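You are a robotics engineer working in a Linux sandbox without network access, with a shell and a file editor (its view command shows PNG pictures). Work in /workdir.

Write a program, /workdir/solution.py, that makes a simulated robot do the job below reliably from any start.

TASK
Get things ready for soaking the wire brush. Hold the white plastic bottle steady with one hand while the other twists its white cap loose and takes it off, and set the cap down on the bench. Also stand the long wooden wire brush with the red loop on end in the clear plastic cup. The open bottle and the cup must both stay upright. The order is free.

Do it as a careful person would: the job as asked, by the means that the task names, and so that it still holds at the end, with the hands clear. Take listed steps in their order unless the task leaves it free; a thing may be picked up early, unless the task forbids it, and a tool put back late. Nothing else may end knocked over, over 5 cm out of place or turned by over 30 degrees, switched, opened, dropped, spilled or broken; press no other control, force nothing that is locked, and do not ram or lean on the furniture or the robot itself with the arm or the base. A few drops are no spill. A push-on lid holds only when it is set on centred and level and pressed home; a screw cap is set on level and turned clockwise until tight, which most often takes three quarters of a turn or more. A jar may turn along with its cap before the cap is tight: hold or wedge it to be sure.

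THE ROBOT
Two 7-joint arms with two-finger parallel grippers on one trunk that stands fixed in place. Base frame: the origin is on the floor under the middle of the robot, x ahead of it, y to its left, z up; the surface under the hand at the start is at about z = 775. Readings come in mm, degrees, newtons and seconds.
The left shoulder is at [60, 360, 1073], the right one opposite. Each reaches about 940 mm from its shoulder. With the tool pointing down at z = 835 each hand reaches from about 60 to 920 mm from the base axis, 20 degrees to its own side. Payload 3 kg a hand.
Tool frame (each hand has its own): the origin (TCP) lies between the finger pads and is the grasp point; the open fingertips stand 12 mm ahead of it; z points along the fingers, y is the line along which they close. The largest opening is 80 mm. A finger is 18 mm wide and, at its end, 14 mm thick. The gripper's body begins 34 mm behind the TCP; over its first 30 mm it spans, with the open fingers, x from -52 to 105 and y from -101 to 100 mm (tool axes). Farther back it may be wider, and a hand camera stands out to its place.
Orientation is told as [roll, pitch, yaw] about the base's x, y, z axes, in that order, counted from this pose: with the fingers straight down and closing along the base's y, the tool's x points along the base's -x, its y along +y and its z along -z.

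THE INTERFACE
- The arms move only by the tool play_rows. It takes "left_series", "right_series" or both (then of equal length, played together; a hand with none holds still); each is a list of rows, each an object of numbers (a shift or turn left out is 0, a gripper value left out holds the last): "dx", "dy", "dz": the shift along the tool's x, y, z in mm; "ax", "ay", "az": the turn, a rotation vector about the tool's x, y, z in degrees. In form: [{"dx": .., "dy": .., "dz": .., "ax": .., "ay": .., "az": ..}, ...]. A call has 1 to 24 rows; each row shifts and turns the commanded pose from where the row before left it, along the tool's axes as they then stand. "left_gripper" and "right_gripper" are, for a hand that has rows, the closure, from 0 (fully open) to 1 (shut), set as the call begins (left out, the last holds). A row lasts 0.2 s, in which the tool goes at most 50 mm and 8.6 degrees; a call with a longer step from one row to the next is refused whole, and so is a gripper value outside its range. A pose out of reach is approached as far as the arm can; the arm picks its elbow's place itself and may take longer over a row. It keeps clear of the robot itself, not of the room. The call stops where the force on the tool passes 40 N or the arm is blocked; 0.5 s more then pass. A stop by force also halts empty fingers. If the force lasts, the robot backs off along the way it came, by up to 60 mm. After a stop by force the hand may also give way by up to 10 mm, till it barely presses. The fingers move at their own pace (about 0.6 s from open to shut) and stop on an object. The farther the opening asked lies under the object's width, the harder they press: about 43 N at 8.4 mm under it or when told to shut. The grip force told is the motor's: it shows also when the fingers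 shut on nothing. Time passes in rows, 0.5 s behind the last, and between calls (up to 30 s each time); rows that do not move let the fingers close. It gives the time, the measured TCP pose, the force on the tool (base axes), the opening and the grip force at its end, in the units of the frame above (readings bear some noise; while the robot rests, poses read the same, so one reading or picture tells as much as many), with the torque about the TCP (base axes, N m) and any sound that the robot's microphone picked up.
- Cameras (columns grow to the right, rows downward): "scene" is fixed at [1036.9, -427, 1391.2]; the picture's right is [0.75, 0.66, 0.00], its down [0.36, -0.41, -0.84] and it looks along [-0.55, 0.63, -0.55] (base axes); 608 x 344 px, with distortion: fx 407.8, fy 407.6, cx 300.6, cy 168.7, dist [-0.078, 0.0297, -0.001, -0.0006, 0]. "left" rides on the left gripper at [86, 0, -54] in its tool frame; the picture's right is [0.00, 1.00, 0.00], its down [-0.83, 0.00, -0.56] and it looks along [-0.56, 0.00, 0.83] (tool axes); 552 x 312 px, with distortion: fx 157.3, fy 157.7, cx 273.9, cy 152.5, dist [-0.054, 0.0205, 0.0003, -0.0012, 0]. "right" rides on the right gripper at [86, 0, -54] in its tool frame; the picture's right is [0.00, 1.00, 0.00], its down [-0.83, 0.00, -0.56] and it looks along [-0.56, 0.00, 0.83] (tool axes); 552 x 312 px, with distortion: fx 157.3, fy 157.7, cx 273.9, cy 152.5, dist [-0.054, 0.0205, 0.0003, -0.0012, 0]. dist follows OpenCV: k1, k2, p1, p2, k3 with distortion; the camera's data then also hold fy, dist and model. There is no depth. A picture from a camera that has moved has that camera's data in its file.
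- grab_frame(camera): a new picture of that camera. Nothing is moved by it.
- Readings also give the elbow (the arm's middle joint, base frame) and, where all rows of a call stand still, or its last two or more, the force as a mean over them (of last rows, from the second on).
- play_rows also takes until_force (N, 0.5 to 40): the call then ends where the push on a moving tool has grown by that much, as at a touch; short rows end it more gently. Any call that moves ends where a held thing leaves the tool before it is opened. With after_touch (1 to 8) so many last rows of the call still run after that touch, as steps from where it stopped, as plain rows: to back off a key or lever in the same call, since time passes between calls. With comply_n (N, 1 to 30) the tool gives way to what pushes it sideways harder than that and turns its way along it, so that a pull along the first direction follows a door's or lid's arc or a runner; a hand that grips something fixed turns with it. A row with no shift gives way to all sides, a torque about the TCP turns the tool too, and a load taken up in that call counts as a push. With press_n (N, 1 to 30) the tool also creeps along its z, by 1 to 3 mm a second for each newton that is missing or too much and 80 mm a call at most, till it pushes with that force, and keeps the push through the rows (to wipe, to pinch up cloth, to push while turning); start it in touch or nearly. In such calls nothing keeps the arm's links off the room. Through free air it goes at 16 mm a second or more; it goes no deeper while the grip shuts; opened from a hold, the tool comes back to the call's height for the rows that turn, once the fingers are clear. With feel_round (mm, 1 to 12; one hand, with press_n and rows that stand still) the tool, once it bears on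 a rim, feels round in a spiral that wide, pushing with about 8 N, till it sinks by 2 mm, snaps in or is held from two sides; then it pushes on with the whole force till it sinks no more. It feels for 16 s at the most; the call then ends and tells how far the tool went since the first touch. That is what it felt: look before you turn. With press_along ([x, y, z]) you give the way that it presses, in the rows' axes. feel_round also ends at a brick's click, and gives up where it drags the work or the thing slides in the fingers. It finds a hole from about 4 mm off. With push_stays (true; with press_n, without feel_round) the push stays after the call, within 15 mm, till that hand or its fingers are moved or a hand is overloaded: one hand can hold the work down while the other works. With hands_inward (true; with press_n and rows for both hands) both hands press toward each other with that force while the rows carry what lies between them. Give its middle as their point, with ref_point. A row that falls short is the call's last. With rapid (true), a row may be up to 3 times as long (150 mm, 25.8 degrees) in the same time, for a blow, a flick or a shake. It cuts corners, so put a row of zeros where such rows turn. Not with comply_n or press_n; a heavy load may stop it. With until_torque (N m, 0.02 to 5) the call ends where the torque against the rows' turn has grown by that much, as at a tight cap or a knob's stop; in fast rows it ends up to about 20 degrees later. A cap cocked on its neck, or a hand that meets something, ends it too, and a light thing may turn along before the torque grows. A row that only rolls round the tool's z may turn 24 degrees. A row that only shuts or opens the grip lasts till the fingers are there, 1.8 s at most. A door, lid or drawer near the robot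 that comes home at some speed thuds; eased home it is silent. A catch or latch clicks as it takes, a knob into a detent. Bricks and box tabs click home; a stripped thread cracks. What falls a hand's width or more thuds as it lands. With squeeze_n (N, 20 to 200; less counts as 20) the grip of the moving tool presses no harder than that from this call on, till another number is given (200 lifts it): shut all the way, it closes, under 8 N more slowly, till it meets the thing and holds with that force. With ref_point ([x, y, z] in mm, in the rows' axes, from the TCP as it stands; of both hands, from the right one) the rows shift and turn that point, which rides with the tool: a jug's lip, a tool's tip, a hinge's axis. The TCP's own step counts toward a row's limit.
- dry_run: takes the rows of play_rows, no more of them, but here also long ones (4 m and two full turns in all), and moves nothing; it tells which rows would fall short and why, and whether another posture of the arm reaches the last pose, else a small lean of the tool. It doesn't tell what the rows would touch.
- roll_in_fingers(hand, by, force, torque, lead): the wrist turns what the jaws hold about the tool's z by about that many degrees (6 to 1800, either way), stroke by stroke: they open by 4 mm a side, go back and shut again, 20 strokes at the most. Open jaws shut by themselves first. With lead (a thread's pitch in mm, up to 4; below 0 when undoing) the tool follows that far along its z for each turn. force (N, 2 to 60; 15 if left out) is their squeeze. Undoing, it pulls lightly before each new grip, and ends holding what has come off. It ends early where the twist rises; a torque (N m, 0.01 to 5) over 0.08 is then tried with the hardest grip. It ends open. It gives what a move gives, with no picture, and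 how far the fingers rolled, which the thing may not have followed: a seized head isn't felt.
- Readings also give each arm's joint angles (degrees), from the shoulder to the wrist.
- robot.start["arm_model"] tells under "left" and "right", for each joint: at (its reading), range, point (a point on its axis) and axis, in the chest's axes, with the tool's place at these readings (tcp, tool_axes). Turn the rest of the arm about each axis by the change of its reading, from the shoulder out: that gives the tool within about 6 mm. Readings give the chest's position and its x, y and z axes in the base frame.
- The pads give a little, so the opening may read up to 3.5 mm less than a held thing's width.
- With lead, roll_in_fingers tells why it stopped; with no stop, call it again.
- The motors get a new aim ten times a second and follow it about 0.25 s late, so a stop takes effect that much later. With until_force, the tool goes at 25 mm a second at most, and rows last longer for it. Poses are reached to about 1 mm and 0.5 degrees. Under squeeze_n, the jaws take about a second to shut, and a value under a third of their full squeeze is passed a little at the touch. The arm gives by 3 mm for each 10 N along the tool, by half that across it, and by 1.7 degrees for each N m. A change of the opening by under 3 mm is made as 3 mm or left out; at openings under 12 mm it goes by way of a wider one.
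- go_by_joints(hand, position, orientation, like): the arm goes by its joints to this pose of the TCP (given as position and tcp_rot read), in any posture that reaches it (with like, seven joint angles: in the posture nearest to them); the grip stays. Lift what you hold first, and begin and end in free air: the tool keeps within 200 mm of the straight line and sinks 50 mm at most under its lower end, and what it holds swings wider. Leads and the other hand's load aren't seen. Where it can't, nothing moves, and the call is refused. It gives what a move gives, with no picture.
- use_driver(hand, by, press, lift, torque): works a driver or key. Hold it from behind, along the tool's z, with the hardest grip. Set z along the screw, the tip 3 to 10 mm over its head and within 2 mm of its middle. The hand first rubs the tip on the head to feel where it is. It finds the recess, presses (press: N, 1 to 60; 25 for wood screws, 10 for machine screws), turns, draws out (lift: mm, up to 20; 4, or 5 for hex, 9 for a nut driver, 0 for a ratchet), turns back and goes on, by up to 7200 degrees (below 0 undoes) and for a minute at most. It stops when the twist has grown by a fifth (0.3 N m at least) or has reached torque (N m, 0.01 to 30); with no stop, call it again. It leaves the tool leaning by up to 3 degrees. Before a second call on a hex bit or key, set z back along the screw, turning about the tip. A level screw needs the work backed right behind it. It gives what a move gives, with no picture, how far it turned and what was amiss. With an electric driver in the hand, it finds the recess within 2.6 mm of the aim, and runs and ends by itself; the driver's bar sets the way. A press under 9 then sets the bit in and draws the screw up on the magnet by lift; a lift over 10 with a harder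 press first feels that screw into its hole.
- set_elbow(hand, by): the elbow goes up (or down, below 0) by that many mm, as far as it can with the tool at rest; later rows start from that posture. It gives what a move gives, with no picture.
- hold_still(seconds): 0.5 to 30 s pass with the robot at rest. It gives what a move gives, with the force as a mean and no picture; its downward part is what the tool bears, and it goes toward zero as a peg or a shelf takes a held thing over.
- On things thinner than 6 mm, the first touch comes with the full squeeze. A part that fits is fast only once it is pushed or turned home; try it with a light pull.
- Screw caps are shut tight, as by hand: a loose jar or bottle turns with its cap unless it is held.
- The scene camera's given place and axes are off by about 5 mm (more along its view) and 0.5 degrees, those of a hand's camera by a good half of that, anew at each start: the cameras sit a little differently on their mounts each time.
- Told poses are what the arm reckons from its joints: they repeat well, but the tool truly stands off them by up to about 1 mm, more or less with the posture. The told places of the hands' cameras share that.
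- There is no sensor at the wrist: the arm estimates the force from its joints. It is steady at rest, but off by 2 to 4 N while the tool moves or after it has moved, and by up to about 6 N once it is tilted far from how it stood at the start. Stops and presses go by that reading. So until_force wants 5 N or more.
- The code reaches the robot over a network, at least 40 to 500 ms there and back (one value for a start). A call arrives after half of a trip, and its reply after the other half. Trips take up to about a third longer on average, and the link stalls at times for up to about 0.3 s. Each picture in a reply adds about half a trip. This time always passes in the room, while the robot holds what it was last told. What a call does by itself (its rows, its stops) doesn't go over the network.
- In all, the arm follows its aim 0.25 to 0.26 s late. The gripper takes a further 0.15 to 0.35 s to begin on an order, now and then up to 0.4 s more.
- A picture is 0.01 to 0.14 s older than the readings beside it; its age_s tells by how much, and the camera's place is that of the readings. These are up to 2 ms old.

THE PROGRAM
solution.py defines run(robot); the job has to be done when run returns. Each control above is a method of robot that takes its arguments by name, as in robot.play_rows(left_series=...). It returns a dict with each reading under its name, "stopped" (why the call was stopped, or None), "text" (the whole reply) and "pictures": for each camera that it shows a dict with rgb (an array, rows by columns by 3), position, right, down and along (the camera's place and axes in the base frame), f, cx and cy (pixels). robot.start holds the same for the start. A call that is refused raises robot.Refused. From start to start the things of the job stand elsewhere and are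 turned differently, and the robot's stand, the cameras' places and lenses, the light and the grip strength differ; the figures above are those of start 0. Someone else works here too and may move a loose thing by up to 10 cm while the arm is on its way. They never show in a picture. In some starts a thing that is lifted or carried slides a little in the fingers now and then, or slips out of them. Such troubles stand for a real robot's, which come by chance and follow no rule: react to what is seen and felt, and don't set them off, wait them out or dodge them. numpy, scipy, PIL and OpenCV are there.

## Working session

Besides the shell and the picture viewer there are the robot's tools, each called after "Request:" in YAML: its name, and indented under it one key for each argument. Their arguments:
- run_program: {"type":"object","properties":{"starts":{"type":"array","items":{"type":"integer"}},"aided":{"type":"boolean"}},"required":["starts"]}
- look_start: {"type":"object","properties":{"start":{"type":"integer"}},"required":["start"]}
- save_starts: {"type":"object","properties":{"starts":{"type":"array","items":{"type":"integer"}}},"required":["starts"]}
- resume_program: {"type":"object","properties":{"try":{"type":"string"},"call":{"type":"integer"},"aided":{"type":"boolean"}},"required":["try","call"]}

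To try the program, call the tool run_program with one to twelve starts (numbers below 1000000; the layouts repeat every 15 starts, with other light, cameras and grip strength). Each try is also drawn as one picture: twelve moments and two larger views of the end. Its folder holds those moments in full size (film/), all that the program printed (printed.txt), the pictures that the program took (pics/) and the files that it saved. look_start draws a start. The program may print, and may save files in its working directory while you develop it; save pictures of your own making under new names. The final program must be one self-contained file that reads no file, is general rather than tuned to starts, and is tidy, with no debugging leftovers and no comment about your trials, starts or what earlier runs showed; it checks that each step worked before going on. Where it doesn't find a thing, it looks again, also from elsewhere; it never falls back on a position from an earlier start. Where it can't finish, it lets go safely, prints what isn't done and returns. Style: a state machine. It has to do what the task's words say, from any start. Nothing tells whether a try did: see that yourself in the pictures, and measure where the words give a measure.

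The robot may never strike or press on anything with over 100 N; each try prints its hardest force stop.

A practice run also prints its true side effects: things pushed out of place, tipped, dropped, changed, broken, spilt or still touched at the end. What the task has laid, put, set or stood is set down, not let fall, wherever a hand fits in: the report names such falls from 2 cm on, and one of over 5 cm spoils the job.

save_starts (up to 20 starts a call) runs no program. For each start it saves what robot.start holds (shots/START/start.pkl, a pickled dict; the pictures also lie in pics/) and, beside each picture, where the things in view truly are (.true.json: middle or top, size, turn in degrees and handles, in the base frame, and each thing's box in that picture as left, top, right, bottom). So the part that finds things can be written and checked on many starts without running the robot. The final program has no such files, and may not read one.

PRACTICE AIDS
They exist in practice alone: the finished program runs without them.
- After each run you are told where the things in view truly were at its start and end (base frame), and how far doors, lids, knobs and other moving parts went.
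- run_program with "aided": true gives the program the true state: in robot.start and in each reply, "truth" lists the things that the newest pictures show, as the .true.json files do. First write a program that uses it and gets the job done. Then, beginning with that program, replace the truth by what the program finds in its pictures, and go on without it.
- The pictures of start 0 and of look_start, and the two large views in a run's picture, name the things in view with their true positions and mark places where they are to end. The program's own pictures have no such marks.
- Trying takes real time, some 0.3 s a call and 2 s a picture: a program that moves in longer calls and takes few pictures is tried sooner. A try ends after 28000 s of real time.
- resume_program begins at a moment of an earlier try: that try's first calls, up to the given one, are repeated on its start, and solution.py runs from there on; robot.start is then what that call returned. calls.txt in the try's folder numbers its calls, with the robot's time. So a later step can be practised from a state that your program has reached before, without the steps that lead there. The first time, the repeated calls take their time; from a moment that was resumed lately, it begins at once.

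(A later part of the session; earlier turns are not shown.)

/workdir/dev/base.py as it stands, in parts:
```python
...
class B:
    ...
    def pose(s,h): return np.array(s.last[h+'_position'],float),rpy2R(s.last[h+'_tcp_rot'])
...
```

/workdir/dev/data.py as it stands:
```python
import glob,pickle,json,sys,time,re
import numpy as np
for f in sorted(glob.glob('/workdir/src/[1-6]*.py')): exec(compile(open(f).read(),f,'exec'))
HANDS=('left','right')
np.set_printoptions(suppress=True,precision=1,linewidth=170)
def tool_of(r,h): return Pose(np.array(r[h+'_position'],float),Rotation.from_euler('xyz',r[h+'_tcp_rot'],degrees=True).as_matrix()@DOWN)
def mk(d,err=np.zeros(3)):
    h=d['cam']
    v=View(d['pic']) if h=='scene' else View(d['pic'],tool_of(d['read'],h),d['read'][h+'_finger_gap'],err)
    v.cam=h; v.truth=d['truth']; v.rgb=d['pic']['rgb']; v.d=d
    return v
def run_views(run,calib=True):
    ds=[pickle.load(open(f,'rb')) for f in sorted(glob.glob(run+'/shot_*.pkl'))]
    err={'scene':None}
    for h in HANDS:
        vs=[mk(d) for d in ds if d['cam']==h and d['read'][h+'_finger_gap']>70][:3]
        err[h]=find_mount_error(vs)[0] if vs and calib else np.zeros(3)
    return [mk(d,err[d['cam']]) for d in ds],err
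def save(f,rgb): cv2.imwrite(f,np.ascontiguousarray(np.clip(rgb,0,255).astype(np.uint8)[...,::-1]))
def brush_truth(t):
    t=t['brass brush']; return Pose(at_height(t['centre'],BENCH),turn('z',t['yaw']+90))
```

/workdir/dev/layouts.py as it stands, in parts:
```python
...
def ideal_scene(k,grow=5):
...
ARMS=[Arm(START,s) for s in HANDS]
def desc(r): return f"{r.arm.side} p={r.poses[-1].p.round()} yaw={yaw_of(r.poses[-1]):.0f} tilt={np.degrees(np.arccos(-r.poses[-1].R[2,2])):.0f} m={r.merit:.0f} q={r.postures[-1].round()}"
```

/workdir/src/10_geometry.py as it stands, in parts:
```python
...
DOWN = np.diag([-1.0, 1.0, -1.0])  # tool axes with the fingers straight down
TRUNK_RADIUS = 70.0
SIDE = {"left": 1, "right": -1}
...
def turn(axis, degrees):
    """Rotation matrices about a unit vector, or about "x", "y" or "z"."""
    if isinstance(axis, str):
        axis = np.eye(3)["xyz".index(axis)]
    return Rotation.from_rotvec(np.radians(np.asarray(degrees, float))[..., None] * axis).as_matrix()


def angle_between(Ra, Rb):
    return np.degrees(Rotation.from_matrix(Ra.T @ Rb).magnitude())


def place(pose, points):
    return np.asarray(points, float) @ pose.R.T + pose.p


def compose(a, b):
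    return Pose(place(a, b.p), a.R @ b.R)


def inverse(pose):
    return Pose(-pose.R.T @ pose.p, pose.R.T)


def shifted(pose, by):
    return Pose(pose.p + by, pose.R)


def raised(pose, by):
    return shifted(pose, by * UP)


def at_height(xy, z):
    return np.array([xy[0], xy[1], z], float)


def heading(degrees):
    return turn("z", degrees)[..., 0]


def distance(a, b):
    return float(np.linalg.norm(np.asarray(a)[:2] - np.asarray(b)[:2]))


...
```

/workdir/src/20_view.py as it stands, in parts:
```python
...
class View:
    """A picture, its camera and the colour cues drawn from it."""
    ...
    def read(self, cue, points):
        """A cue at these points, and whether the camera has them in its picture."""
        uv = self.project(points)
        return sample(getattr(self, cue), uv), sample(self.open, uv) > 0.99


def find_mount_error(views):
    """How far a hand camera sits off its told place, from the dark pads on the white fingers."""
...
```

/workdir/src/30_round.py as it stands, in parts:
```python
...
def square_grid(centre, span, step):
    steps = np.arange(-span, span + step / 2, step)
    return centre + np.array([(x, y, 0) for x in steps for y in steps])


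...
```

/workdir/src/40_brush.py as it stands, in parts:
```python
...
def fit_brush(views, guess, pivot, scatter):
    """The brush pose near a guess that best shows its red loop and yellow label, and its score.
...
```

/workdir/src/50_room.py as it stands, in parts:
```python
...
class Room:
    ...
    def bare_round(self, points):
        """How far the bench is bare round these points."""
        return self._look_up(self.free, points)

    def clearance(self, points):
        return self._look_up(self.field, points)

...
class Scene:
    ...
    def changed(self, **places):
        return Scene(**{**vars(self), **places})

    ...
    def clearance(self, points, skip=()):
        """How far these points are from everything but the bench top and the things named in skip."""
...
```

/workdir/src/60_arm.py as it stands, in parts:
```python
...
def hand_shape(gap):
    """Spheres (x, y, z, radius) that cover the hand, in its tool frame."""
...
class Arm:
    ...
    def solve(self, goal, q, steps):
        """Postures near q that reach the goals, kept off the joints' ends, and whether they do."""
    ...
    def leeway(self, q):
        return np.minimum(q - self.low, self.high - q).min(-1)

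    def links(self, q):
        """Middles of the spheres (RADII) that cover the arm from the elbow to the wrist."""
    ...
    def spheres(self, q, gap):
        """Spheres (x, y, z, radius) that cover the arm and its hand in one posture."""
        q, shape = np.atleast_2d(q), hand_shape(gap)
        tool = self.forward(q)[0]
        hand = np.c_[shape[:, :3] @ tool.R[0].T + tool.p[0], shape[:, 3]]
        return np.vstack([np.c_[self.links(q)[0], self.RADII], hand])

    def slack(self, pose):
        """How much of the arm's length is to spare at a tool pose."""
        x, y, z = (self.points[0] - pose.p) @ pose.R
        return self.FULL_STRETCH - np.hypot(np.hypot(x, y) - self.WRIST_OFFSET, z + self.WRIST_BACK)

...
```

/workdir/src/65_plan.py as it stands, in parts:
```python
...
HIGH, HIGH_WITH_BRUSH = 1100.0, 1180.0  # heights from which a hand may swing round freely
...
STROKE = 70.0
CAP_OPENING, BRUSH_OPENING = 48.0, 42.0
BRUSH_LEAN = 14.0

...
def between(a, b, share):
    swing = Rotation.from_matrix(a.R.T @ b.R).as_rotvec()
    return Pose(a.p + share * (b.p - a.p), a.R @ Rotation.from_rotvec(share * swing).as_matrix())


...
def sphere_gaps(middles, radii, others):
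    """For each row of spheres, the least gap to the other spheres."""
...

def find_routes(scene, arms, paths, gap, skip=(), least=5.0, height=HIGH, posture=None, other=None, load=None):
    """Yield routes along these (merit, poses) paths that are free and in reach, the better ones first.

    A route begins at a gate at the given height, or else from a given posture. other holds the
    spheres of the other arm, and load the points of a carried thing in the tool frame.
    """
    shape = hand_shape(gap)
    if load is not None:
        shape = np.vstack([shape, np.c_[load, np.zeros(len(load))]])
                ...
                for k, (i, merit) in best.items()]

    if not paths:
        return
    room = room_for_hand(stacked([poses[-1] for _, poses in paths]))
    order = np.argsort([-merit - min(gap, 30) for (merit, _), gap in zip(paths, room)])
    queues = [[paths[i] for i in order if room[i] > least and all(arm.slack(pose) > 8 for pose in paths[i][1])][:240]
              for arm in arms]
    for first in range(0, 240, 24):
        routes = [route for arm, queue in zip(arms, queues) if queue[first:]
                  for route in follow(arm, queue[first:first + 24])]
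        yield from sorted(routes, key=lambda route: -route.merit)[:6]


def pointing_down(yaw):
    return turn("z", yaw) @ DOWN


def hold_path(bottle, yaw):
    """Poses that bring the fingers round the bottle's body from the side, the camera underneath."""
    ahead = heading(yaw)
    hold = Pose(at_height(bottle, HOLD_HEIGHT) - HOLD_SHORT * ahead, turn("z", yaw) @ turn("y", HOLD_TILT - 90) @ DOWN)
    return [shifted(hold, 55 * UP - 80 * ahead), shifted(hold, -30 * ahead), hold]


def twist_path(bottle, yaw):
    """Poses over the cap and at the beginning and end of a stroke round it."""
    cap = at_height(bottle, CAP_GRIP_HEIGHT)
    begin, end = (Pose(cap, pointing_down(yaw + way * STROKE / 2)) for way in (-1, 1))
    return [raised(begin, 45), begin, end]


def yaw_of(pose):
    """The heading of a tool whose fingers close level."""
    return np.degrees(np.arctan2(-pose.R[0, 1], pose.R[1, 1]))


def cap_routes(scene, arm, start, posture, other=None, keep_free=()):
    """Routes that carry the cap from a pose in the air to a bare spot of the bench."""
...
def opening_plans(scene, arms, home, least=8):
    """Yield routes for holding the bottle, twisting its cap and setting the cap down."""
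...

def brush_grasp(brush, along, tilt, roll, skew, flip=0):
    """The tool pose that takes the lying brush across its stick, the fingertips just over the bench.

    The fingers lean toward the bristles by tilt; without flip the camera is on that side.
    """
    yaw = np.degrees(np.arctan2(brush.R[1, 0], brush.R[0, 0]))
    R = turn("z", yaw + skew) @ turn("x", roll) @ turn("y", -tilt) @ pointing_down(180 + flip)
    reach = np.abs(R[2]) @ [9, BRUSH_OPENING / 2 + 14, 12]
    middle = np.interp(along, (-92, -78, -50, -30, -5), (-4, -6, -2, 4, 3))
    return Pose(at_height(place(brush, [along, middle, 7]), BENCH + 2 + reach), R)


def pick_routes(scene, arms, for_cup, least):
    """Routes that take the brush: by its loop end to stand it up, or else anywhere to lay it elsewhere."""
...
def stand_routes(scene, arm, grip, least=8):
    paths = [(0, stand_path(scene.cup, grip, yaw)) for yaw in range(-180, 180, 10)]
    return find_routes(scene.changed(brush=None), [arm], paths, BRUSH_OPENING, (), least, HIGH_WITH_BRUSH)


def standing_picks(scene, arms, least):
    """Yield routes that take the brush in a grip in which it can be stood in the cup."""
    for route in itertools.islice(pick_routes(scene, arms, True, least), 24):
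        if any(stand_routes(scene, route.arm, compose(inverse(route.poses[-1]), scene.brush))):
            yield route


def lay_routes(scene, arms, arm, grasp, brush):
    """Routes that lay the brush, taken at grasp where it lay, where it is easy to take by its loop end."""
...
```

View /workdir/tmp/a.png

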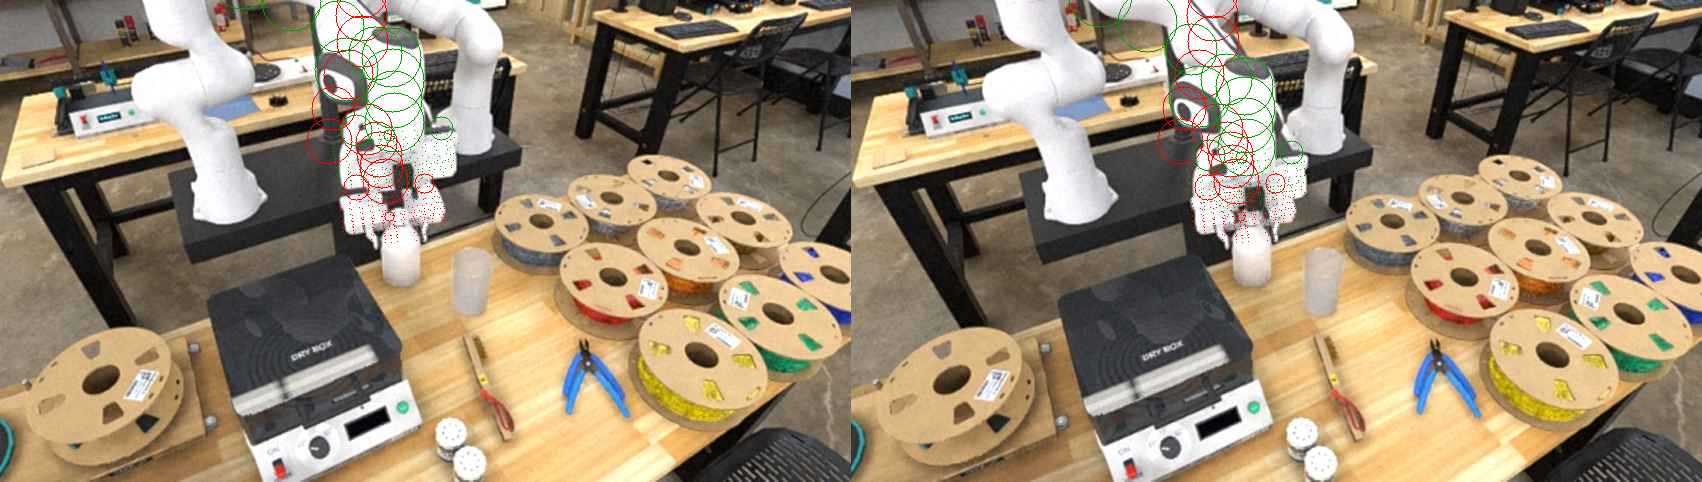

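```bash
cd /workdir && cat > tmp/t.py <<'E'
exec(open('dev/data.py').read());exec(open('dev/layouts.py').read())
import warnings; warnings.simplefilter('ignore')
rng=np.random.default_rng(0); n=150
big=np.c_[rng.uniform(-30,130,n),rng.uniform(0,70,n),rng.uniform(-90,90,n),rng.uniform(60,150,n),rng.uniform(-160,160,n),rng.uniform(-30,120,n),rng.uniform(-200,110,n)]
def best(a,pose,seeds,steps=60):
    q,ok=a.solve(Pose(np.tile(pose.p,(len(seeds),1)),np.tile(pose.R,(len(seeds),1,1))),seeds.copy(),steps)
    l=a.links(q); ok&=(l[:,1,2]>1150)&((l[...,2]-a.RADII).min(1)>855)
    if not ok.any(): return '   -    '
    q=q[ok]; i=a.leeway(q).argmax(); return f'{a.leeway(q)[i]:2.0f}/{q[i,4]:4.0f} '
for b in eval(sys.argv[1]):
  for a in ARMS:
    print(b,a.side[0],'big ',*[best(a,hold_path(b,y)[-1],big) for y in range(-80,61,20)])
    print(b,a.side[0],'mine',*[best(a,hold_path(b,y)[-1],a.seeds,40) for y in range(-80,61,20)])
if len(sys.argv)>2:
    sc=ideal_scene(1)
    hold=next(find_routes(sc,ARMS[:1],[(0,hold_path(sc.bottle,-80))],80,{'bottle'}))
    H=hold.arm.spheres(hold.postures[-1],76)
    for flip in (0,180):
        for tw in find_routes(sc,ARMS[1:],[(0,twist_path(sc.bottle,-80+flip))],48,{'bottle'},-100,other=H):
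            print(flip,desc(tw),[round(sphere_gaps(S[:,:3],S[:,3],H)) for S in [ARMS[1].spheres(q,48) for q in tw.postures]])
            print([desc(r) for r in itertools.islice(cap_routes(sc,ARMS[1],raised(tw.poses[-1],35),tw.postures[-1],H),1)])
E
export OMP_NUM_THREADS=1; (python tmp/t.py "[(400,-80),(550,-110)]" 1 > tmp/o1 2>&1 & python tmp/t.py "[(600,70),(530,0),(680,0)]" > tmp/o2 2>&1; wait); echo "yaw: -80 -60 -40 -20 0 20 40 60"; cat tmp/o1 tmp/o2
```

```text
yaw: -80 -60 -40 -20 0 20 40 60
(400, -80) l big  30/ 134     -      4/-160  36/-126   6/ -90   5/ -14   3/ -90   9/ -84 
(400, -80) l mine 29/ 135     -      4/-160  29/-125   6/ -90   0/ -87   2/ -79   7/ -74 
(400, -80) r big  30/ -71  20/ -86  11/ -89  10/ -90  27/-117  17/-147     -     15/ 144 
(400, -80) r mine 20/ -55  13/ -65   9/ -76  10/ -93  20/-112  14/-146     -     13/ 146 
(550, -110) l big  50/ 114  12/ 152     -     27/-137   2/ -90     -        -        -    
(550, -110) l mine 49/ 115  12/ 152     -     26/-138   2/ -90     -        -        -    
(550, -110) r big   8/ -87   4/ -10   2/ -19  13/ -90  29/-135     -      5/ 159  36/ 125 
(550, -110) r mine  5/ -71   3/ -11   1/ -88  13/ -93  29/-135     -      5/ 159  35/ 126 
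0 right p=[376. -45. 934.] yaw=-45 tilt=0 m=-47 q=[-42. -61.  84. 141.  66.  71.  45.] [51, 32, 12, 12]
[]
180 right p=[376. -45. 934.] yaw=135 tilt=0 m=26 q=[124. -24. -81. 145. -35.  45. -65.] [101, 36, 12, 12]
[]
(600, 70) l big  52/  90  38/ 126   3/ 161     -     32/-132   5/ -90   5/ -18   2/ -16 
(600, 70) l mine 52/  93  38/ 126   3/ 161     -     32/-132   5/ -90     -        -    
(600, 70) r big     -        -      0/ -29     -     12/ -91  17/-147     -     23/ 141 
(600, 70) r mine    -        -        -        -     12/ -91  17/-147     -     23/ 141 
(530, 0) l big  46/ 106  22/ 142     -     13/-151  35/-112     -      5/ -14   0/ -91 
(530, 0) l mine 46/ 109  21/ 143     -     13/-151  33/-112     -        -        -    
(530, 0) r big   3/ -75   0/ -91   3/ -17     -     35/-112  13/-151     -     22/ 142 
(530, 0) r mine  3/ -74     -        -        -     33/-112  13/-151     -     21/ 143 
(680, 0) l big  58/ 104  42/ 122   3/ 161   3/-161  34/-119     -        -        -    
(680, 0) l mine 58/ 102  40/ 124   3/ 161   2/-162  34/-119     -        -        -    
(680, 0) r big     -        -        -        -     34/-119   3/-161   3/ 161  42/ 122 
(680, 0) r mine    -        -        -        -     34/-119   2/-162   3/ 161  40/ 124 
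```

```bash
cd /workdir && sed -i 's/^TRUNK_RADIUS = 70.0/TRUNK_RADIUS = 40.0/' src/10_geometry.py && cat > tmp/t.py <<'E'
exec(open('dev/data.py').read());exec(open('dev/layouts.py').read())
import warnings; warnings.simplefilter('ignore')
sh=hand_shape(42)
def cl(sc,p,skip): return round((sc.clearance(place(p,sh[:,:3]),skip)-sh[:,3]).min())
def gd(r,b):
    g=compose(inverse(b),r.poses[-1]); return f"s={g.p[0]:.0f} beta={np.degrees(np.arcsin(g.R[0,2])):.0f} roll={np.degrees(np.arcsin(g.R[2,1])):.0f} skew={np.degrees(np.arcsin(g.R[0,1])):.0f}"
for k in map(int,sys.argv[1:]):
    sc=ideal_scene(k); t=time.time()
    if k==1: print(next(opening_plans(sc,ARMS,sc.bottle),None) is not None)
    r=next(standing_picks(sc,ARMS,6),None)
    if r:
        s=next(stand_routes(sc,r.arm,compose(inverse(r.poses[-1]),sc.brush)))
        print(k,round(time.time()-t,1),r.arm.side,gd(r,sc.brush),'clear',cl(sc,r.poses[-1],{'brush'}),'m',round(r.merit),'|',desc(s))
    else:
        print(k,'no direct',round(time.time()-t,1))
        r=next(pick_routes(sc,ARMS,False,4),None)
        if r:
            l=next(lay_routes(sc,ARMS,r.arm,r.poses[-1],sc.brush),None)
            print('    ',round(time.time()-t,1),r.arm.side,gd(r,sc.brush),'clear',cl(sc,r.poses[-1],{'brush'}),l and desc(l))
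            if l:
                b=compose(l.poses[-1],compose(inverse(r.poses[-1]),sc.brush)); s2=sc.changed(brush=b); r=next(standing_picks(s2,ARMS,6),None)
                print('    ',b.p,np.degrees(np.arctan2(b.R[1,0],b.R[0,0])).round(),r and gd(r,b))
E
export OMP_NUM_THREADS=1; (python tmp/t.py 0 1 2 3 4 5 6 7 > tmp/o1 2>&1 & python tmp/t.py 8 9 10 11 12 13 14 > tmp/o2 2>&1; wait); cat tmp/o1 tmp/o2
```

```text
0 0.4 left s=-58 beta=6 roll=8 skew=-15 clear 34 m 10 | left p=[708. -65. 940.] yaw=-65 tilt=70 m=30 q=[  59.   43.  -35.   98.  132.   47. -143.]
False
1 6.2 right s=-76 beta=16 roll=8 skew=-0 clear 6 m 4 | right p=[524.  51. 958.] yaw=120 tilt=60 m=47 q=[  69.   36.  -50.  108.   85.   91. -136.]
2 0.6 right s=-58 beta=8 roll=8 skew=-0 clear 9 m 1 | right p=[608.  46. 940.] yaw=120 tilt=68 m=32 q=[  24.   42.   -3.   89.   69.   83. -131.]
3 0.4 right s=-48 beta=24 roll=-0 skew=-0 clear 9 m 7 | right p=[715. -96. 930.] yaw=-50 tilt=52 m=36 q=[ 81.  61. -63.  98.  -1.  41.  89.]
4 0.8 left s=-76 beta=24 roll=-0 skew=-0 clear 18 m 26 | left p=[656.  85. 957.] yaw=-40 tilt=52 m=48 q=[  66.   25.  -40.  118.  121.   22. -117.]
5 0.9 right s=-76 beta=32 roll=-0 skew=-0 clear 21 m 36 | right p=[403.  93. 957.] yaw=150 tilt=44 m=48 q=[  86.   31.  -52.  110.   62.   87. -141.]
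6 0.5 left s=-68 beta=13 roll=8 skew=-15 clear 7 m 1 | left p=[729.  54. 950.] yaw=-57 tilt=63 m=43 q=[  67.   43.  -52.  107.  129.   47. -133.]
7 0.6 right s=-58 beta=8 roll=-0 skew=-0 clear 13 m 16 | right p=[630. -86. 939.] yaw=10 tilt=68 m=14 q=[-105.  -26.  132.  123. -155.   25. -177.]
8 no direct 0.0
     0.9 right s=32 beta=-10 roll=-0 skew=0 clear 20 None
9 0.6 right s=-76 beta=8 roll=8 skew=-0 clear 9 m 7 | right p=[522.  93. 958.] yaw=120 tilt=68 m=33 q=[  68.   41.  -48.  104.   94.   96. -135.]
10 0.4 right s=-76 beta=29 roll=8 skew=-15 clear 8 m -1 | right p=[848. -19. 958.] yaw=38 tilt=47 m=45 q=[ 23.  51.   1.  71.  54.  24. -54.]
11 no direct 0.0
12 no direct 0.0
     0.9 right s=32 beta=-20 roll=0 skew=-0 clear 10 None
13 no direct 0.0
     0.7 left s=24 beta=-10 roll=-8 skew=0 clear 21 None
14 0.8 right s=-76 beta=29 roll=8 skew=-15 clear 17 m 13 | right p=[ 463. -113.  958.] yaw=-132 tilt=47 m=48 q=[   8.   26.   35.  105.  -25.  101. -171.]
```

```bash
cd /workdir && python - <<'E'
s=open('src/65_plan.py').read()
s=s[:s.index("def brush_grasp(")]+'''def brush_grasp(brush, along, tilt, roll=0, skew=0, flip=0, opening=BRUSH_OPENING):
    """The tool pose that takes the lying brush across its stick, the fingertips just over the bench.

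    The fingers lean toward the bristles by tilt; without flip the camera is on that side.
    """
    R = turn("z", direction(brush) + skew) @ turn("x", roll) @ turn("y", -tilt) @ pointing_down(180 + flip)
    reach = np.abs(R[2]) @ [9, opening / 2 + 14, 12]
    middle = np.interp(along, (-92, -78, -50, -30, -5), (-4, -6, -2, 4, 3))
    return Pose(at_height(place(brush, [along, middle, 7]), BENCH + 1.5 + reach), R)


def direction(brush):
    return np.degrees(np.arctan2(brush.R[1, 0], brush.R[0, 0]))


def gripped(brush, grasp):
    """Where the lying brush comes to be once the fingers have turned it square to them."""
    skew = (yaw_of(grasp) - direction(brush) + 90) % 180 - 90
    pivot = Pose(at_height(grasp.p, BENCH), np.eye(3))
    return compose(Pose(pivot.p, turn("z", skew)), compose(inverse(pivot), brush))


def can_turn_in_grip(scene, grasp):
    points = place(gripped(scene.brush, grasp), BRUSH_SHAPE)
    now = scene.clearance(place(scene.brush, BRUSH_SHAPE), {"brush"}).min()
    return scene.clearance(points, {"brush"}).min() > min(now - 2, 4)


def stand_path(cup, grip, yaw, lean_to):
    """Poses that lower the brush, held as grip tells, into the cup and lean it nearly on the rim."""
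    along = grip.R[:, 0]
    across = np.cross(UP, along) / np.linalg.norm(np.cross(UP, along))
    upright = np.c_[-UP, heading(yaw + 90), heading(yaw)] @ np.c_[along, across, np.cross(along, across)].T
    R = turn(heading(yaw + lean_to + 90), BRUSH_LEAN) @ upright
    tip = at_height(cup, BENCH + 5) - 7 * heading(yaw + lean_to)
    inside = Pose(tip - R @ place(grip, BRUSH_TIP), R)
    over = raised(inside, 130)
    return [shifted(over, 15 * UP - 115 * heading(yaw)), over, inside]


def stand_routes(scene, arm, grip):
    paths = [(-abs(lean_to) / 10, stand_path(scene.cup, grip, yaw, lean_to))
             for yaw in range(-180, 180, 10) for lean_to in (0, -70, 70)]
    return find_routes(scene.changed(brush=None), [arm], paths, BRUSH_OPENING, (), 10, HIGH_WITH_BRUSH)


def pick_routes(scene, arms, firm=True):
    """Yield routes that take the brush near its loop end, in a grip in which it can be stood in the cup."""
    paths = []
    for along, tilt, roll, skew in itertools.product((-76, -68, -58), range(8 * firm, 41, 8),
                                                     (0, -4, 4) if firm else (0, -4, 4, -8, 8), (0, -12, 12)):
        grasp = brush_grasp(scene.brush, along, tilt, roll, skew)
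        if skew == 0 or can_turn_in_grip(scene, grasp):
            merit = -1.5 * abs(roll) - 0.5 * abs(skew) - 0.25 * abs(along + 76) - 0.3 * abs(tilt - 32)
            paths.append((merit, [raised(grasp, 100), grasp]))
    routes = find_routes(scene, arms, paths, BRUSH_OPENING, {"brush"}, 10 if firm else 4, HIGH_WITH_BRUSH)
    for route in itertools.islice(routes, 12):
        grasp = route.poses[-1]
        if any(stand_routes(scene, route.arm, compose(inverse(grasp), gripped(scene.brush, grasp)))):
            yield route


def easy_lies(scene, arms):
    """Poses on the bare bench in which the brush is easy to take by its loop end, each with a merit."""
    empty, shape, lies = scene.changed(brush=None), hand_shape(BRUSH_OPENING)[:, :3], []
    spots = square_grid(at_height(scene.brush.p, BENCH), 250, 25)
    for yaw in range(0, 360, 15):
        R = turn("z", yaw)
        points = spots[:, None] + BRUSH_SHAPE[::3] @ R.T
        bare = np.minimum(scene.room.bare_round(points), empty.clearance(points)).min(1)
        take = brush_grasp(Pose(BENCH * UP, R), -76, 24)
        for spot, room in zip(spots[bare > 14], bare[bare > 14]):
            there = shifted(take, spot - BENCH * UP)
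            ease = min(empty.clearance(place(there, shape)).min(), max(arm.slack(there) for arm in arms) - 10)
            if ease > 18:
                lies.append((0.3 * min(room, 40) + 0.6 * min(ease, 40), Pose(spot, R)))
    return lies


def slide_plans(scene, arms):
    """Yield routes that take the brush anyhow and carry it, just over the bench, to an easier place."""
    paths = []
    for along, tilt, roll, skew, flip in itertools.product((-76, -60, 0, 16, 32), range(-40, 41, 10),
                                                           range(-16, 17, 4), (0, -15, 15), (0, 180)):
        grasp = brush_grasp(scene.brush, along, tilt, roll, skew, flip, SLIDE_OPENING)
        merit = -1.5 * abs(roll) - 0.4 * abs(skew) - 0.1 * abs(along - 15) - 0.25 * abs(tilt)
        paths.append((merit, [raised(grasp, 100), grasp]))
    lies, empty = easy_lies(scene, arms), scene.changed(brush=None)
    takes = (take for take in find_routes(scene, arms, paths, SLIDE_OPENING, {"brush"}, 4)
             if can_turn_in_grip(scene, take.poses[-1]))
    for take in itertools.islice(takes, 12):
        start, lying = raised(take.poses[-1], SLIDE_LIFT), gripped(scene.brush, take.poses[-1])
        grip = compose(inverse(take.poses[-1]), lying)
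        paths = []
        for merit, lie in lies:
            end = raised(compose(lie, inverse(grip)), SLIDE_LIFT)
            merit -= 0.06 * distance(start.p, end.p) + 0.06 * angle_between(start.R, end.R)
            paths.append((merit, [between(start, end, share) for share in (0, 1 / 3, 2 / 3, 1)]))
        for carry in itertools.islice(find_routes(empty, [take.arm], paths, SLIDE_OPENING, (), 4, limit=480,
                                                  posture=take.postures[-1], load=place(grip, BRUSH_SHAPE)), 3):
            if any(pick_routes(scene.changed(brush=compose(raised(carry.poses[-1], -SLIDE_LIFT), grip)), arms)):
                yield take, carry
                break
'''
s=s.replace("CAP_OPENING, BRUSH_OPENING = 48.0, 42.0\nBRUSH_LEAN = 14.0","CAP_OPENING, BRUSH_OPENING, SLIDE_OPENING = 48.0, 42.0, 34.0\nBRUSH_LEAN, SLIDE_LIFT = 14.0, 6.0")
s=s.replace("posture=None, other=None, load=None):","posture=None, other=None, load=None,\n                limit=240):").replace("[:240]","[:limit]").replace("range(0, 240, 24)","range(0, limit, 24)")
open('src/65_plan.py','w').write(s)
E
cat > tmp/t.py <<'E'
exec(open('dev/data.py').read());exec(open('dev/layouts.py').read())
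import warnings; warnings.simplefilter('ignore')
sh=hand_shape(42)
def cl(sc,p,skip): return round((sc.clearance(place(p,sh[:,:3]),skip)-sh[:,3]).min())
def gd(r,b):
    g=compose(inverse(b),r.poses[-1]); return f"s={g.p[0]:.0f} beta={np.degrees(np.arcsin(g.R[0,2])):.0f} roll={np.degrees(np.arcsin(g.R[2,1])):.0f} skew={np.degrees(np.arcsin(g.R[0,1])):.0f}"
for k in map(int,sys.argv[1:]):
    sc=ideal_scene(k); t=time.time()
    r=next(pick_routes(sc,ARMS),None)
    if r:
        s=next(stand_routes(sc,r.arm,compose(inverse(r.poses[-1]),gripped(sc.brush,r.poses[-1]))))
        print(k,round(time.time()-t,1),r.arm.side,gd(r,sc.brush),'clear',cl(sc,r.poses[-1],{'brush'}),'m',round(r.merit),'|',desc(s))
    else:
        print(k,'no direct',round(time.time()-t,1),len(easy_lies(sc,ARMS)))
        p=next(slide_plans(sc,ARMS),None)
        if p:
            r,l=p
            b=compose(l.poses[-1],compose(inverse(r.poses[-1]),gripped(sc.brush,r.poses[-1])))
            print('    ',round(time.time()-t,1),r.arm.side,gd(r,sc.brush),'clear',cl(sc,r.poses[-1],{'brush'}),'to',b.p,direction(b).round())
        else: print('     none',round(time.time()-t,1))
E
export OMP_NUM_THREADS=1; (python tmp/t.py 0 1 2 3 4 5 6 7 > tmp/o1 2>&1 & python tmp/t.py 8 9 10 11 12 13 14 > tmp/o2 2>&1; wait); cat tmp/o1 tmp/o2
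```

```text
0 no direct 0.0 31
     none 1.5
1 no direct 0.0 6
     none 1.8
2 no direct 0.0 16
     1.6 right s=-60 beta=0 roll=-8 skew=0 clear 9 to [822. -83. 781.] -15.0
3 0.4 right s=-58 beta=16 roll=-4 skew=-0 clear 12 m 5 | right p=[725. -69. 940.] yaw=30 tilt=60 m=27 q=[  54.   36.  -31.  102.  144.   18. -131.]
4 0.9 left s=-76 beta=24 roll=-0 skew=-0 clear 18 m 25 | left p=[657.  85. 957.] yaw=-40 tilt=52 m=48 q=[  66.   25.  -41.  118.  121.   22. -117.]
5 0.9 right s=-76 beta=32 roll=-0 skew=-0 clear 21 m 36 | right p=[403.  93. 957.] yaw=150 tilt=44 m=48 q=[  86.   31.  -52.  110.   62.   87. -141.]
6 no direct 0.0 6
     none 1.5
7 0.6 right s=-68 beta=8 roll=-0 skew=12 clear 16 m 16 | right p=[633. -84. 949.] yaw=10 tilt=68 m=17 q=[-104.  -26.  131.  122. -155.   24. -178.]
8 no direct 0.0 15
     none 1.5
9 no direct 0.0 63
     2.0 right s=-60 beta=10 roll=4 skew=-0 clear 4 to [769.  -7. 781.] -0.0
10 no direct 0.0 46
     none 1.5
11 no direct 0.0 14
     2.3 left s=0 beta=4 roll=-16 skew=-14 clear 9 to [495. -46. 781.] -90.0
12 no direct 0.0 6
     none 1.5
13 no direct 0.0 1
     none 1.0
14 0.5 right s=-58 beta=16 roll=4 skew=12 clear 12 m 2 | right p=[449. -86. 940.] yaw=170 tilt=60 m=34 q=[  63.   40.  -48.  101.   45.  115. -171.]
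```

```bash
cd /workdir && python - <<'E'
s=open('src/65_plan.py').read()
s=s.replace("for yaw in range(-180, 180, 10) for lean_to in (0, -70, 70)]","for yaw in range(-180, 180, 10) for lean_to in (0, -50, 50, -90, 90)]")
s=s.replace("itertools.product((-76, -68, -58), range(8 * firm, 41, 8),\n                                                     (0, -4, 4) if firm else (0, -4, 4, -8, 8), (0, -12, 12))",
"itertools.product((-76, -68, -58, -48), range(-8, 41, 8),\n                                                     (0, -4, 4) if firm else (0, -4, 4, -8, 8), range(-24, 25, 12))")
old=s[s.index("        take = brush_grasp(Pose(BENCH * UP, R), -76, 24)"):s.index("    return lies")]
new='''        takes = [brush_grasp(Pose(np.zeros(3), R), -68, tilt) for tilt in (0, 24)]
        for spot, room in zip(spots[bare > 12], bare[bare > 12]):
            ease = [min(empty.clearance(place(there, shape)).min(), max(arm.slack(there) for arm in arms) - 5, 35)
                    for there in (shifted(take, at_height(spot, 0)) for take in takes)]
            if max(ease) > 18:
                lies.append((0.3 * min(room, 35) + 0.5 * max(ease) + 0.2 * ease[1], Pose(spot, R)))
'''
s=s.replace(old,new)
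open('src/65_plan.py','w').write(s)
E
export OMP_NUM_THREADS=1; (python tmp/t.py 0 1 2 3 4 5 6 7 > tmp/o1 2>&1 & python tmp/t.py 8 9 10 11 12 13 14 > tmp/o2 2>&1; wait); cat tmp/o1 tmp/o2
```

```text
0 no direct 0.4 88
     2.5 left s=-60 beta=-30 roll=0 skew=-0 clear 31 to [753. 129. 781.] 45.0
1 no direct 0.1 58
     2.1 left s=-76 beta=-0 roll=12 skew=-0 clear 17 to [720.  82. 781.] -0.0
2 no direct 0.1 66
     2.0 right s=-60 beta=0 roll=-8 skew=0 clear 9 to [822. -58. 781.] -0.0
3 0.6 right s=-58 beta=16 roll=-4 skew=-0 clear 12 m 5 | right p=[725. -69. 940.] yaw=30 tilt=60 m=27 q=[  54.   36.  -31.  102.  144.   18. -131.]
4 1.0 left s=-76 beta=24 roll=-0 skew=-0 clear 18 m 25 | left p=[657.  85. 957.] yaw=-40 tilt=52 m=48 q=[  66.   25.  -41.  118.  121.   22. -117.]
5 1.0 right s=-76 beta=32 roll=-0 skew=-0 clear 21 m 36 | right p=[403.  93. 957.] yaw=150 tilt=44 m=48 q=[  86.   31.  -52.  110.   62.   87. -141.]
6 0.7 left s=-68 beta=6 roll=4 skew=-24 clear 12 m 2 | left p=[733.  99. 947.] yaw=-50 tilt=82 m=37 q=[  20.   31.   -6.  111.  133.   55. -136.]
7 0.9 right s=-68 beta=8 roll=-0 skew=12 clear 16 m 16 | right p=[633. -84. 949.] yaw=10 tilt=68 m=17 q=[-104.  -26.  131.  122. -155.   24. -178.]
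8 no direct 0.1 38
     none 1.8
9 no direct 0.1 173
     2.4 right s=-60 beta=10 roll=4 skew=-0 clear 4 to [744.  18. 781.] -0.0
10 no direct 0.1 45
     none 1.7
11 no direct 0.1 20
     2.6 left s=0 beta=4 roll=-16 skew=-14 clear 9 to [495. -46. 781.] -90.0
12 no direct 0.1 18
     none 1.8
13 no direct 0.1 4
     none 1.2
14 0.9 left s=-76 beta=36 roll=-0 skew=-24 clear 12 m 9 | left p=[ 450. -109.  957.] yaw=-140 tilt=36 m=48 q=[  86.   33.  -52.  106.   62.   78. -132.]
```

```bash
cd /workdir && cat > src/70_hand.py <<'E'

# ---------------------------------------------------------------- moving a hand

class Setback(Exception):
    """A step did not come out as meant."""


class Link:
    """The robot's controls and its newest readings."""

    def __init__(self, robot):
        self.robot, self.reading = robot, robot.start

    def call(self, control, **arguments):
        try:
            reply = getattr(self.robot, control)(**arguments)
        except self.robot.Refused as refusal:
            raise Setback(f"{control} was refused: {refusal}") from None
        if "left_position" in reply:
            self.reading = reply
        return reply


def rows_between(start, goal, step, spin):
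    """Equal rows from one tool pose to another, of at most step mm and spin degrees."""
    swing = Rotation.from_matrix(start.R.T @ goal.R).as_rotvec(degrees=True)
    count = int(np.ceil(max(np.linalg.norm(goal.p - start.p) / step, np.linalg.norm(swing) / spin, 1)))
    shifts = [between(start, goal, i / count).R.T @ (goal.p - start.p) for i in range(count)]
    return [dict(zip(("dx", "dy", "dz", "ax", "ay", "az"), (np.r_[shift, swing] / count).tolist()))
            for shift in shifts]


class Hand:
    """One arm with its gripper and camera. It remembers the way by which it came in from above."""

    REST_POSTURE = (0, 0, 0, 125, 0, 60, 0)
    GUARD = 10.0

    def __init__(self, link, side):
        self.link, self.side = link, side
        self.arm = Arm(link.robot.start, side)
        self.rest = Pose(np.array([400.0, SIDE[side] * 480.0, 1170.0]), DOWN)
        self.mount_error = np.zeros(3)
        self.way_out = []

    def read(self, name):
        return np.array(self.link.reading[f"{self.side}_{name}"], float)

    @property
    def pose(self):
        return Pose(self.read("position"), Rotation.from_euler("xyz", self.read("tcp_rot"), True).as_matrix() @ DOWN)

    @property
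    def gap(self):
        return float(self.read("finger_gap"))

    @property
    def posture(self):
        return self.read("joint angles")

    def look(self):
        picture = self.link.call("grab_frame", camera=self.side)["pictures"][self.side]
        return View(picture, self.pose, self.gap, self.mount_error)

    def calibrate(self):
        error, contrast = find_mount_error([self.look()])
        if contrast > 0.1:
            self.mount_error = error

    def play(self, rows, **options):
        """Play rows, and tell why they were stopped, if they were."""
        for first in range(0, len(rows), 24):
            series = {f"{self.side}_series": rows[first:first + 24]}
            stopped = self.link.call("play_rows", **series, **options)["stopped"]
            if stopped:
                return stopped
        return None

    def is_at(self, goal, within=4.0):
        return np.linalg.norm(self.pose.p - goal.p) < within and angle_between(self.pose.R, goal.R) < within / 2

    def move(self, goal, step=30.0, spin=7.0, **options):
        for _ in range(2):
            stopped = self.play(rows_between(self.pose, goal, step, spin) + [{}], **options)
            if stopped:
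                raise Setback(f"the {self.side} hand was {stopped}")
            if self.is_at(goal, 1.5):
                return
        if not self.is_at(goal):
            raise Setback(f"the {self.side} hand fell short")

    def advance(self, goal, **options):
        """Move on into the room, to come back the same way."""
        self.way_out.append(self.pose)
        self.move(goal, **options)

    def ease_down(self, goal, force=6.0):
        """Go gently to a pose or to a touch before it, and tell by how much it stopped short."""
        self.play(rows_between(self.pose, goal, 1.5, 2.0), until_force=force)
        return float(np.linalg.norm(self.pose.p - goal.p))

    def can_follow(self, poses):
        """Whether the robot itself finds these poses in reach, one after the other."""
        poses = [self.pose, *poses]
        rows = [row for a, b in zip(poses, poses[1:]) for row in rows_between(a, b, 1000, 90)]
        return "every row is in reach" in self.link.call("dry_run", **{f"{self.side}_series": rows})["text"]

    def swing_to(self, goal, posture):
        angles = Rotation.from_matrix(goal.R @ DOWN).as_euler("xyz", degrees=True)
        reply = self.link.call("go_by_joints", hand=self.side, position=goal.p.tolist(),
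                               orientation=angles.tolist(), like=np.array(posture, float).tolist())
        if reply["stopped"] or not self.is_at(goal, 8):
            raise Setback(f"the {self.side} hand did not come round ({reply['stopped']})")

    def enter(self, route, *then):
        """Swing to the gate of a route; tell whether it, and the poses given after it, can be followed."""
        try:
            self.swing_to(route.poses[0], route.postures[0])
        except Setback:
            return False
        return self.can_follow([*route.poses[1:], *then])

    def leave(self, keep=0, **options):
        """Go back along the way in, until only so many of its poses are left."""
        while len(self.way_out) > keep:
            self.move(self.way_out.pop(), **options)

    def park(self):
        self.leave()
        if not self.is_at(self.rest, 8):
            self.swing_to(self.rest, self.REST_POSTURE)

    def open(self, gap):
        self.play([{}], **{f"{self.side}_gripper": 1 - gap / 80})

    def shut_on(self, name, narrowest, widest):
        self.play([{}], squeeze_n=60, **{f"{self.side}_gripper": 1.0})
        self.play([{}])
        if not narrowest < self.gap < widest:
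            raise Setback(f"the {self.side} fingers shut to {self.gap:.0f} mm, which is not the {name}")
E
cat > dev/hook.py <<'E'

# ---- dev only
import pickle, time
np.set_printoptions(suppress=True, precision=1, linewidth=200)
TRUTH = {}
_call = Link.call
_n = [0]
def _hooked(self, control, **a):
    for t in self.robot.start.get('truth') or []: TRUTH.setdefault(t['name'], t)
    r = _call(self, control, **a)
    for t in r.get('truth') or []: TRUTH[t['name']] = t
    if control == 'grab_frame':
        _n[0] += 1
        pickle.dump(dict(pic=r['pictures'][a['camera']], truth=dict(TRUTH), cam=a['camera'],
                         read={k: v for k, v in self.reading.items() if k not in ('pictures', 'truth')}),
                    open(f"shot_{_n[0]:02d}_{a['camera']}.pkl", 'wb'))
    return r
Link.call = _hooked
def true_brush():
    t = TRUTH['brass brush']; return Pose(at_height(t['centre'], BENCH), turn('z', t['yaw'] + 90))
E
cat > dev/p2.py <<'E'
def run(robot):
    link=Link(robot); H={s:Hand(link,s) for s in SIDE}
    for h in H.values(): h.park(); h.calibrate()
    H['left'].move(Pose(np.array([650,100,1100.]),DOWN)); H['left'].look(); H['left'].park()
    b=true_brush(); print('brush',b.p,direction(b))
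    side,tests={803:('left',[(-58,8,8,0),(-76,8,8,0),(-48,0,12,0),(-76,0,12,0)]),595:('left',[(0,0,-16,-15),(16,0,-16,0)]),
      819:('right',[(-76,8,8,0),(-58,8,8,0),(-68,8,12,0)]),896:('left',[(-76,24,0,0),(-68,32,0,0),(-58,32,0,12),(-48,24,0,-12)])}[int(b.p[0])]
    h=H[side]
    for s,tilt,roll,skew in tests:
        b=true_brush(); op=34 if s>-20 else 42
        g=brush_grasp(b,s,tilt,roll,skew,0,op)
        gate=h.arm.gate(g,1100); n=len(h.arm.seeds)
        q,ok=h.arm.solve(Pose(np.tile(gate.p,(n,1)),np.tile(gate.R,(n,1,1))),h.arm.seeds.copy(),60)
        q=q[ok]; q=q[np.argmax(np.minimum(h.arm.leeway(q),40)+h.arm.links(q)[:,1,2]/10)]
        try:
            h.open(op); h.swing_to(gate,q)
            h.advance(raised(g,100)); v=h.look(); f,sc=fit_brush([v],b,np.array([-40.,0,13]),(4,4,0,0,0,4)); e=compose(inverse(b),f)
            h.advance(raised(g,20)); short=h.ease_down(g,8); p=h.pose
            h.shut_on('brush',5,40); gap=h.gap
            guess=compose(inverse(p),gripped(b,g))
            h.move(raised(g,60),step=10); v=h.look()
            f,sc2=fit_brush([v],compose(h.pose,guess),np.array([s,0,7.]),(4,4,3,10,8,8)); d=compose(inverse(compose(h.pose,guess)),f)
            t=TRUTH['brass brush']
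            print((s,tilt,roll,skew),'hover',e.p[:2],round(sc,2),'short',round(short,1),'gap',gap,'inhand',round(sc2,2),'rot',Rotation.from_matrix(d.R).as_rotvec(degrees=True),'at',place(d,[s,0,7])-[s,0,7],'centre err',place(f,[0,0,11])-t['centre'],'tilt',t['tilt'],round(np.degrees(np.arccos(f.R[2,2]))))
            h.move(raised(g,8),step=10); h.ease_down(raised(g,1)); h.open(op); h.move(raised(g,100)); h.look()
            h.way_out.pop(); h.leave()
        except Setback as e:
            print((s,tilt,roll,skew),e); h.open(op); h.leave()
E
cat > dev/build.sh <<'E'
#!/bin/bash
# build.sh [extra files...]
cd /workdir; cat src/*.py "$@" > solution.py; python -m py_compile solution.py && wc -l solution.py; rm -rf __pycache__
E
chmod +x dev/build.sh; dev/build.sh dev/hook.py dev/p2.py
```

```text
1053 solution.py
```

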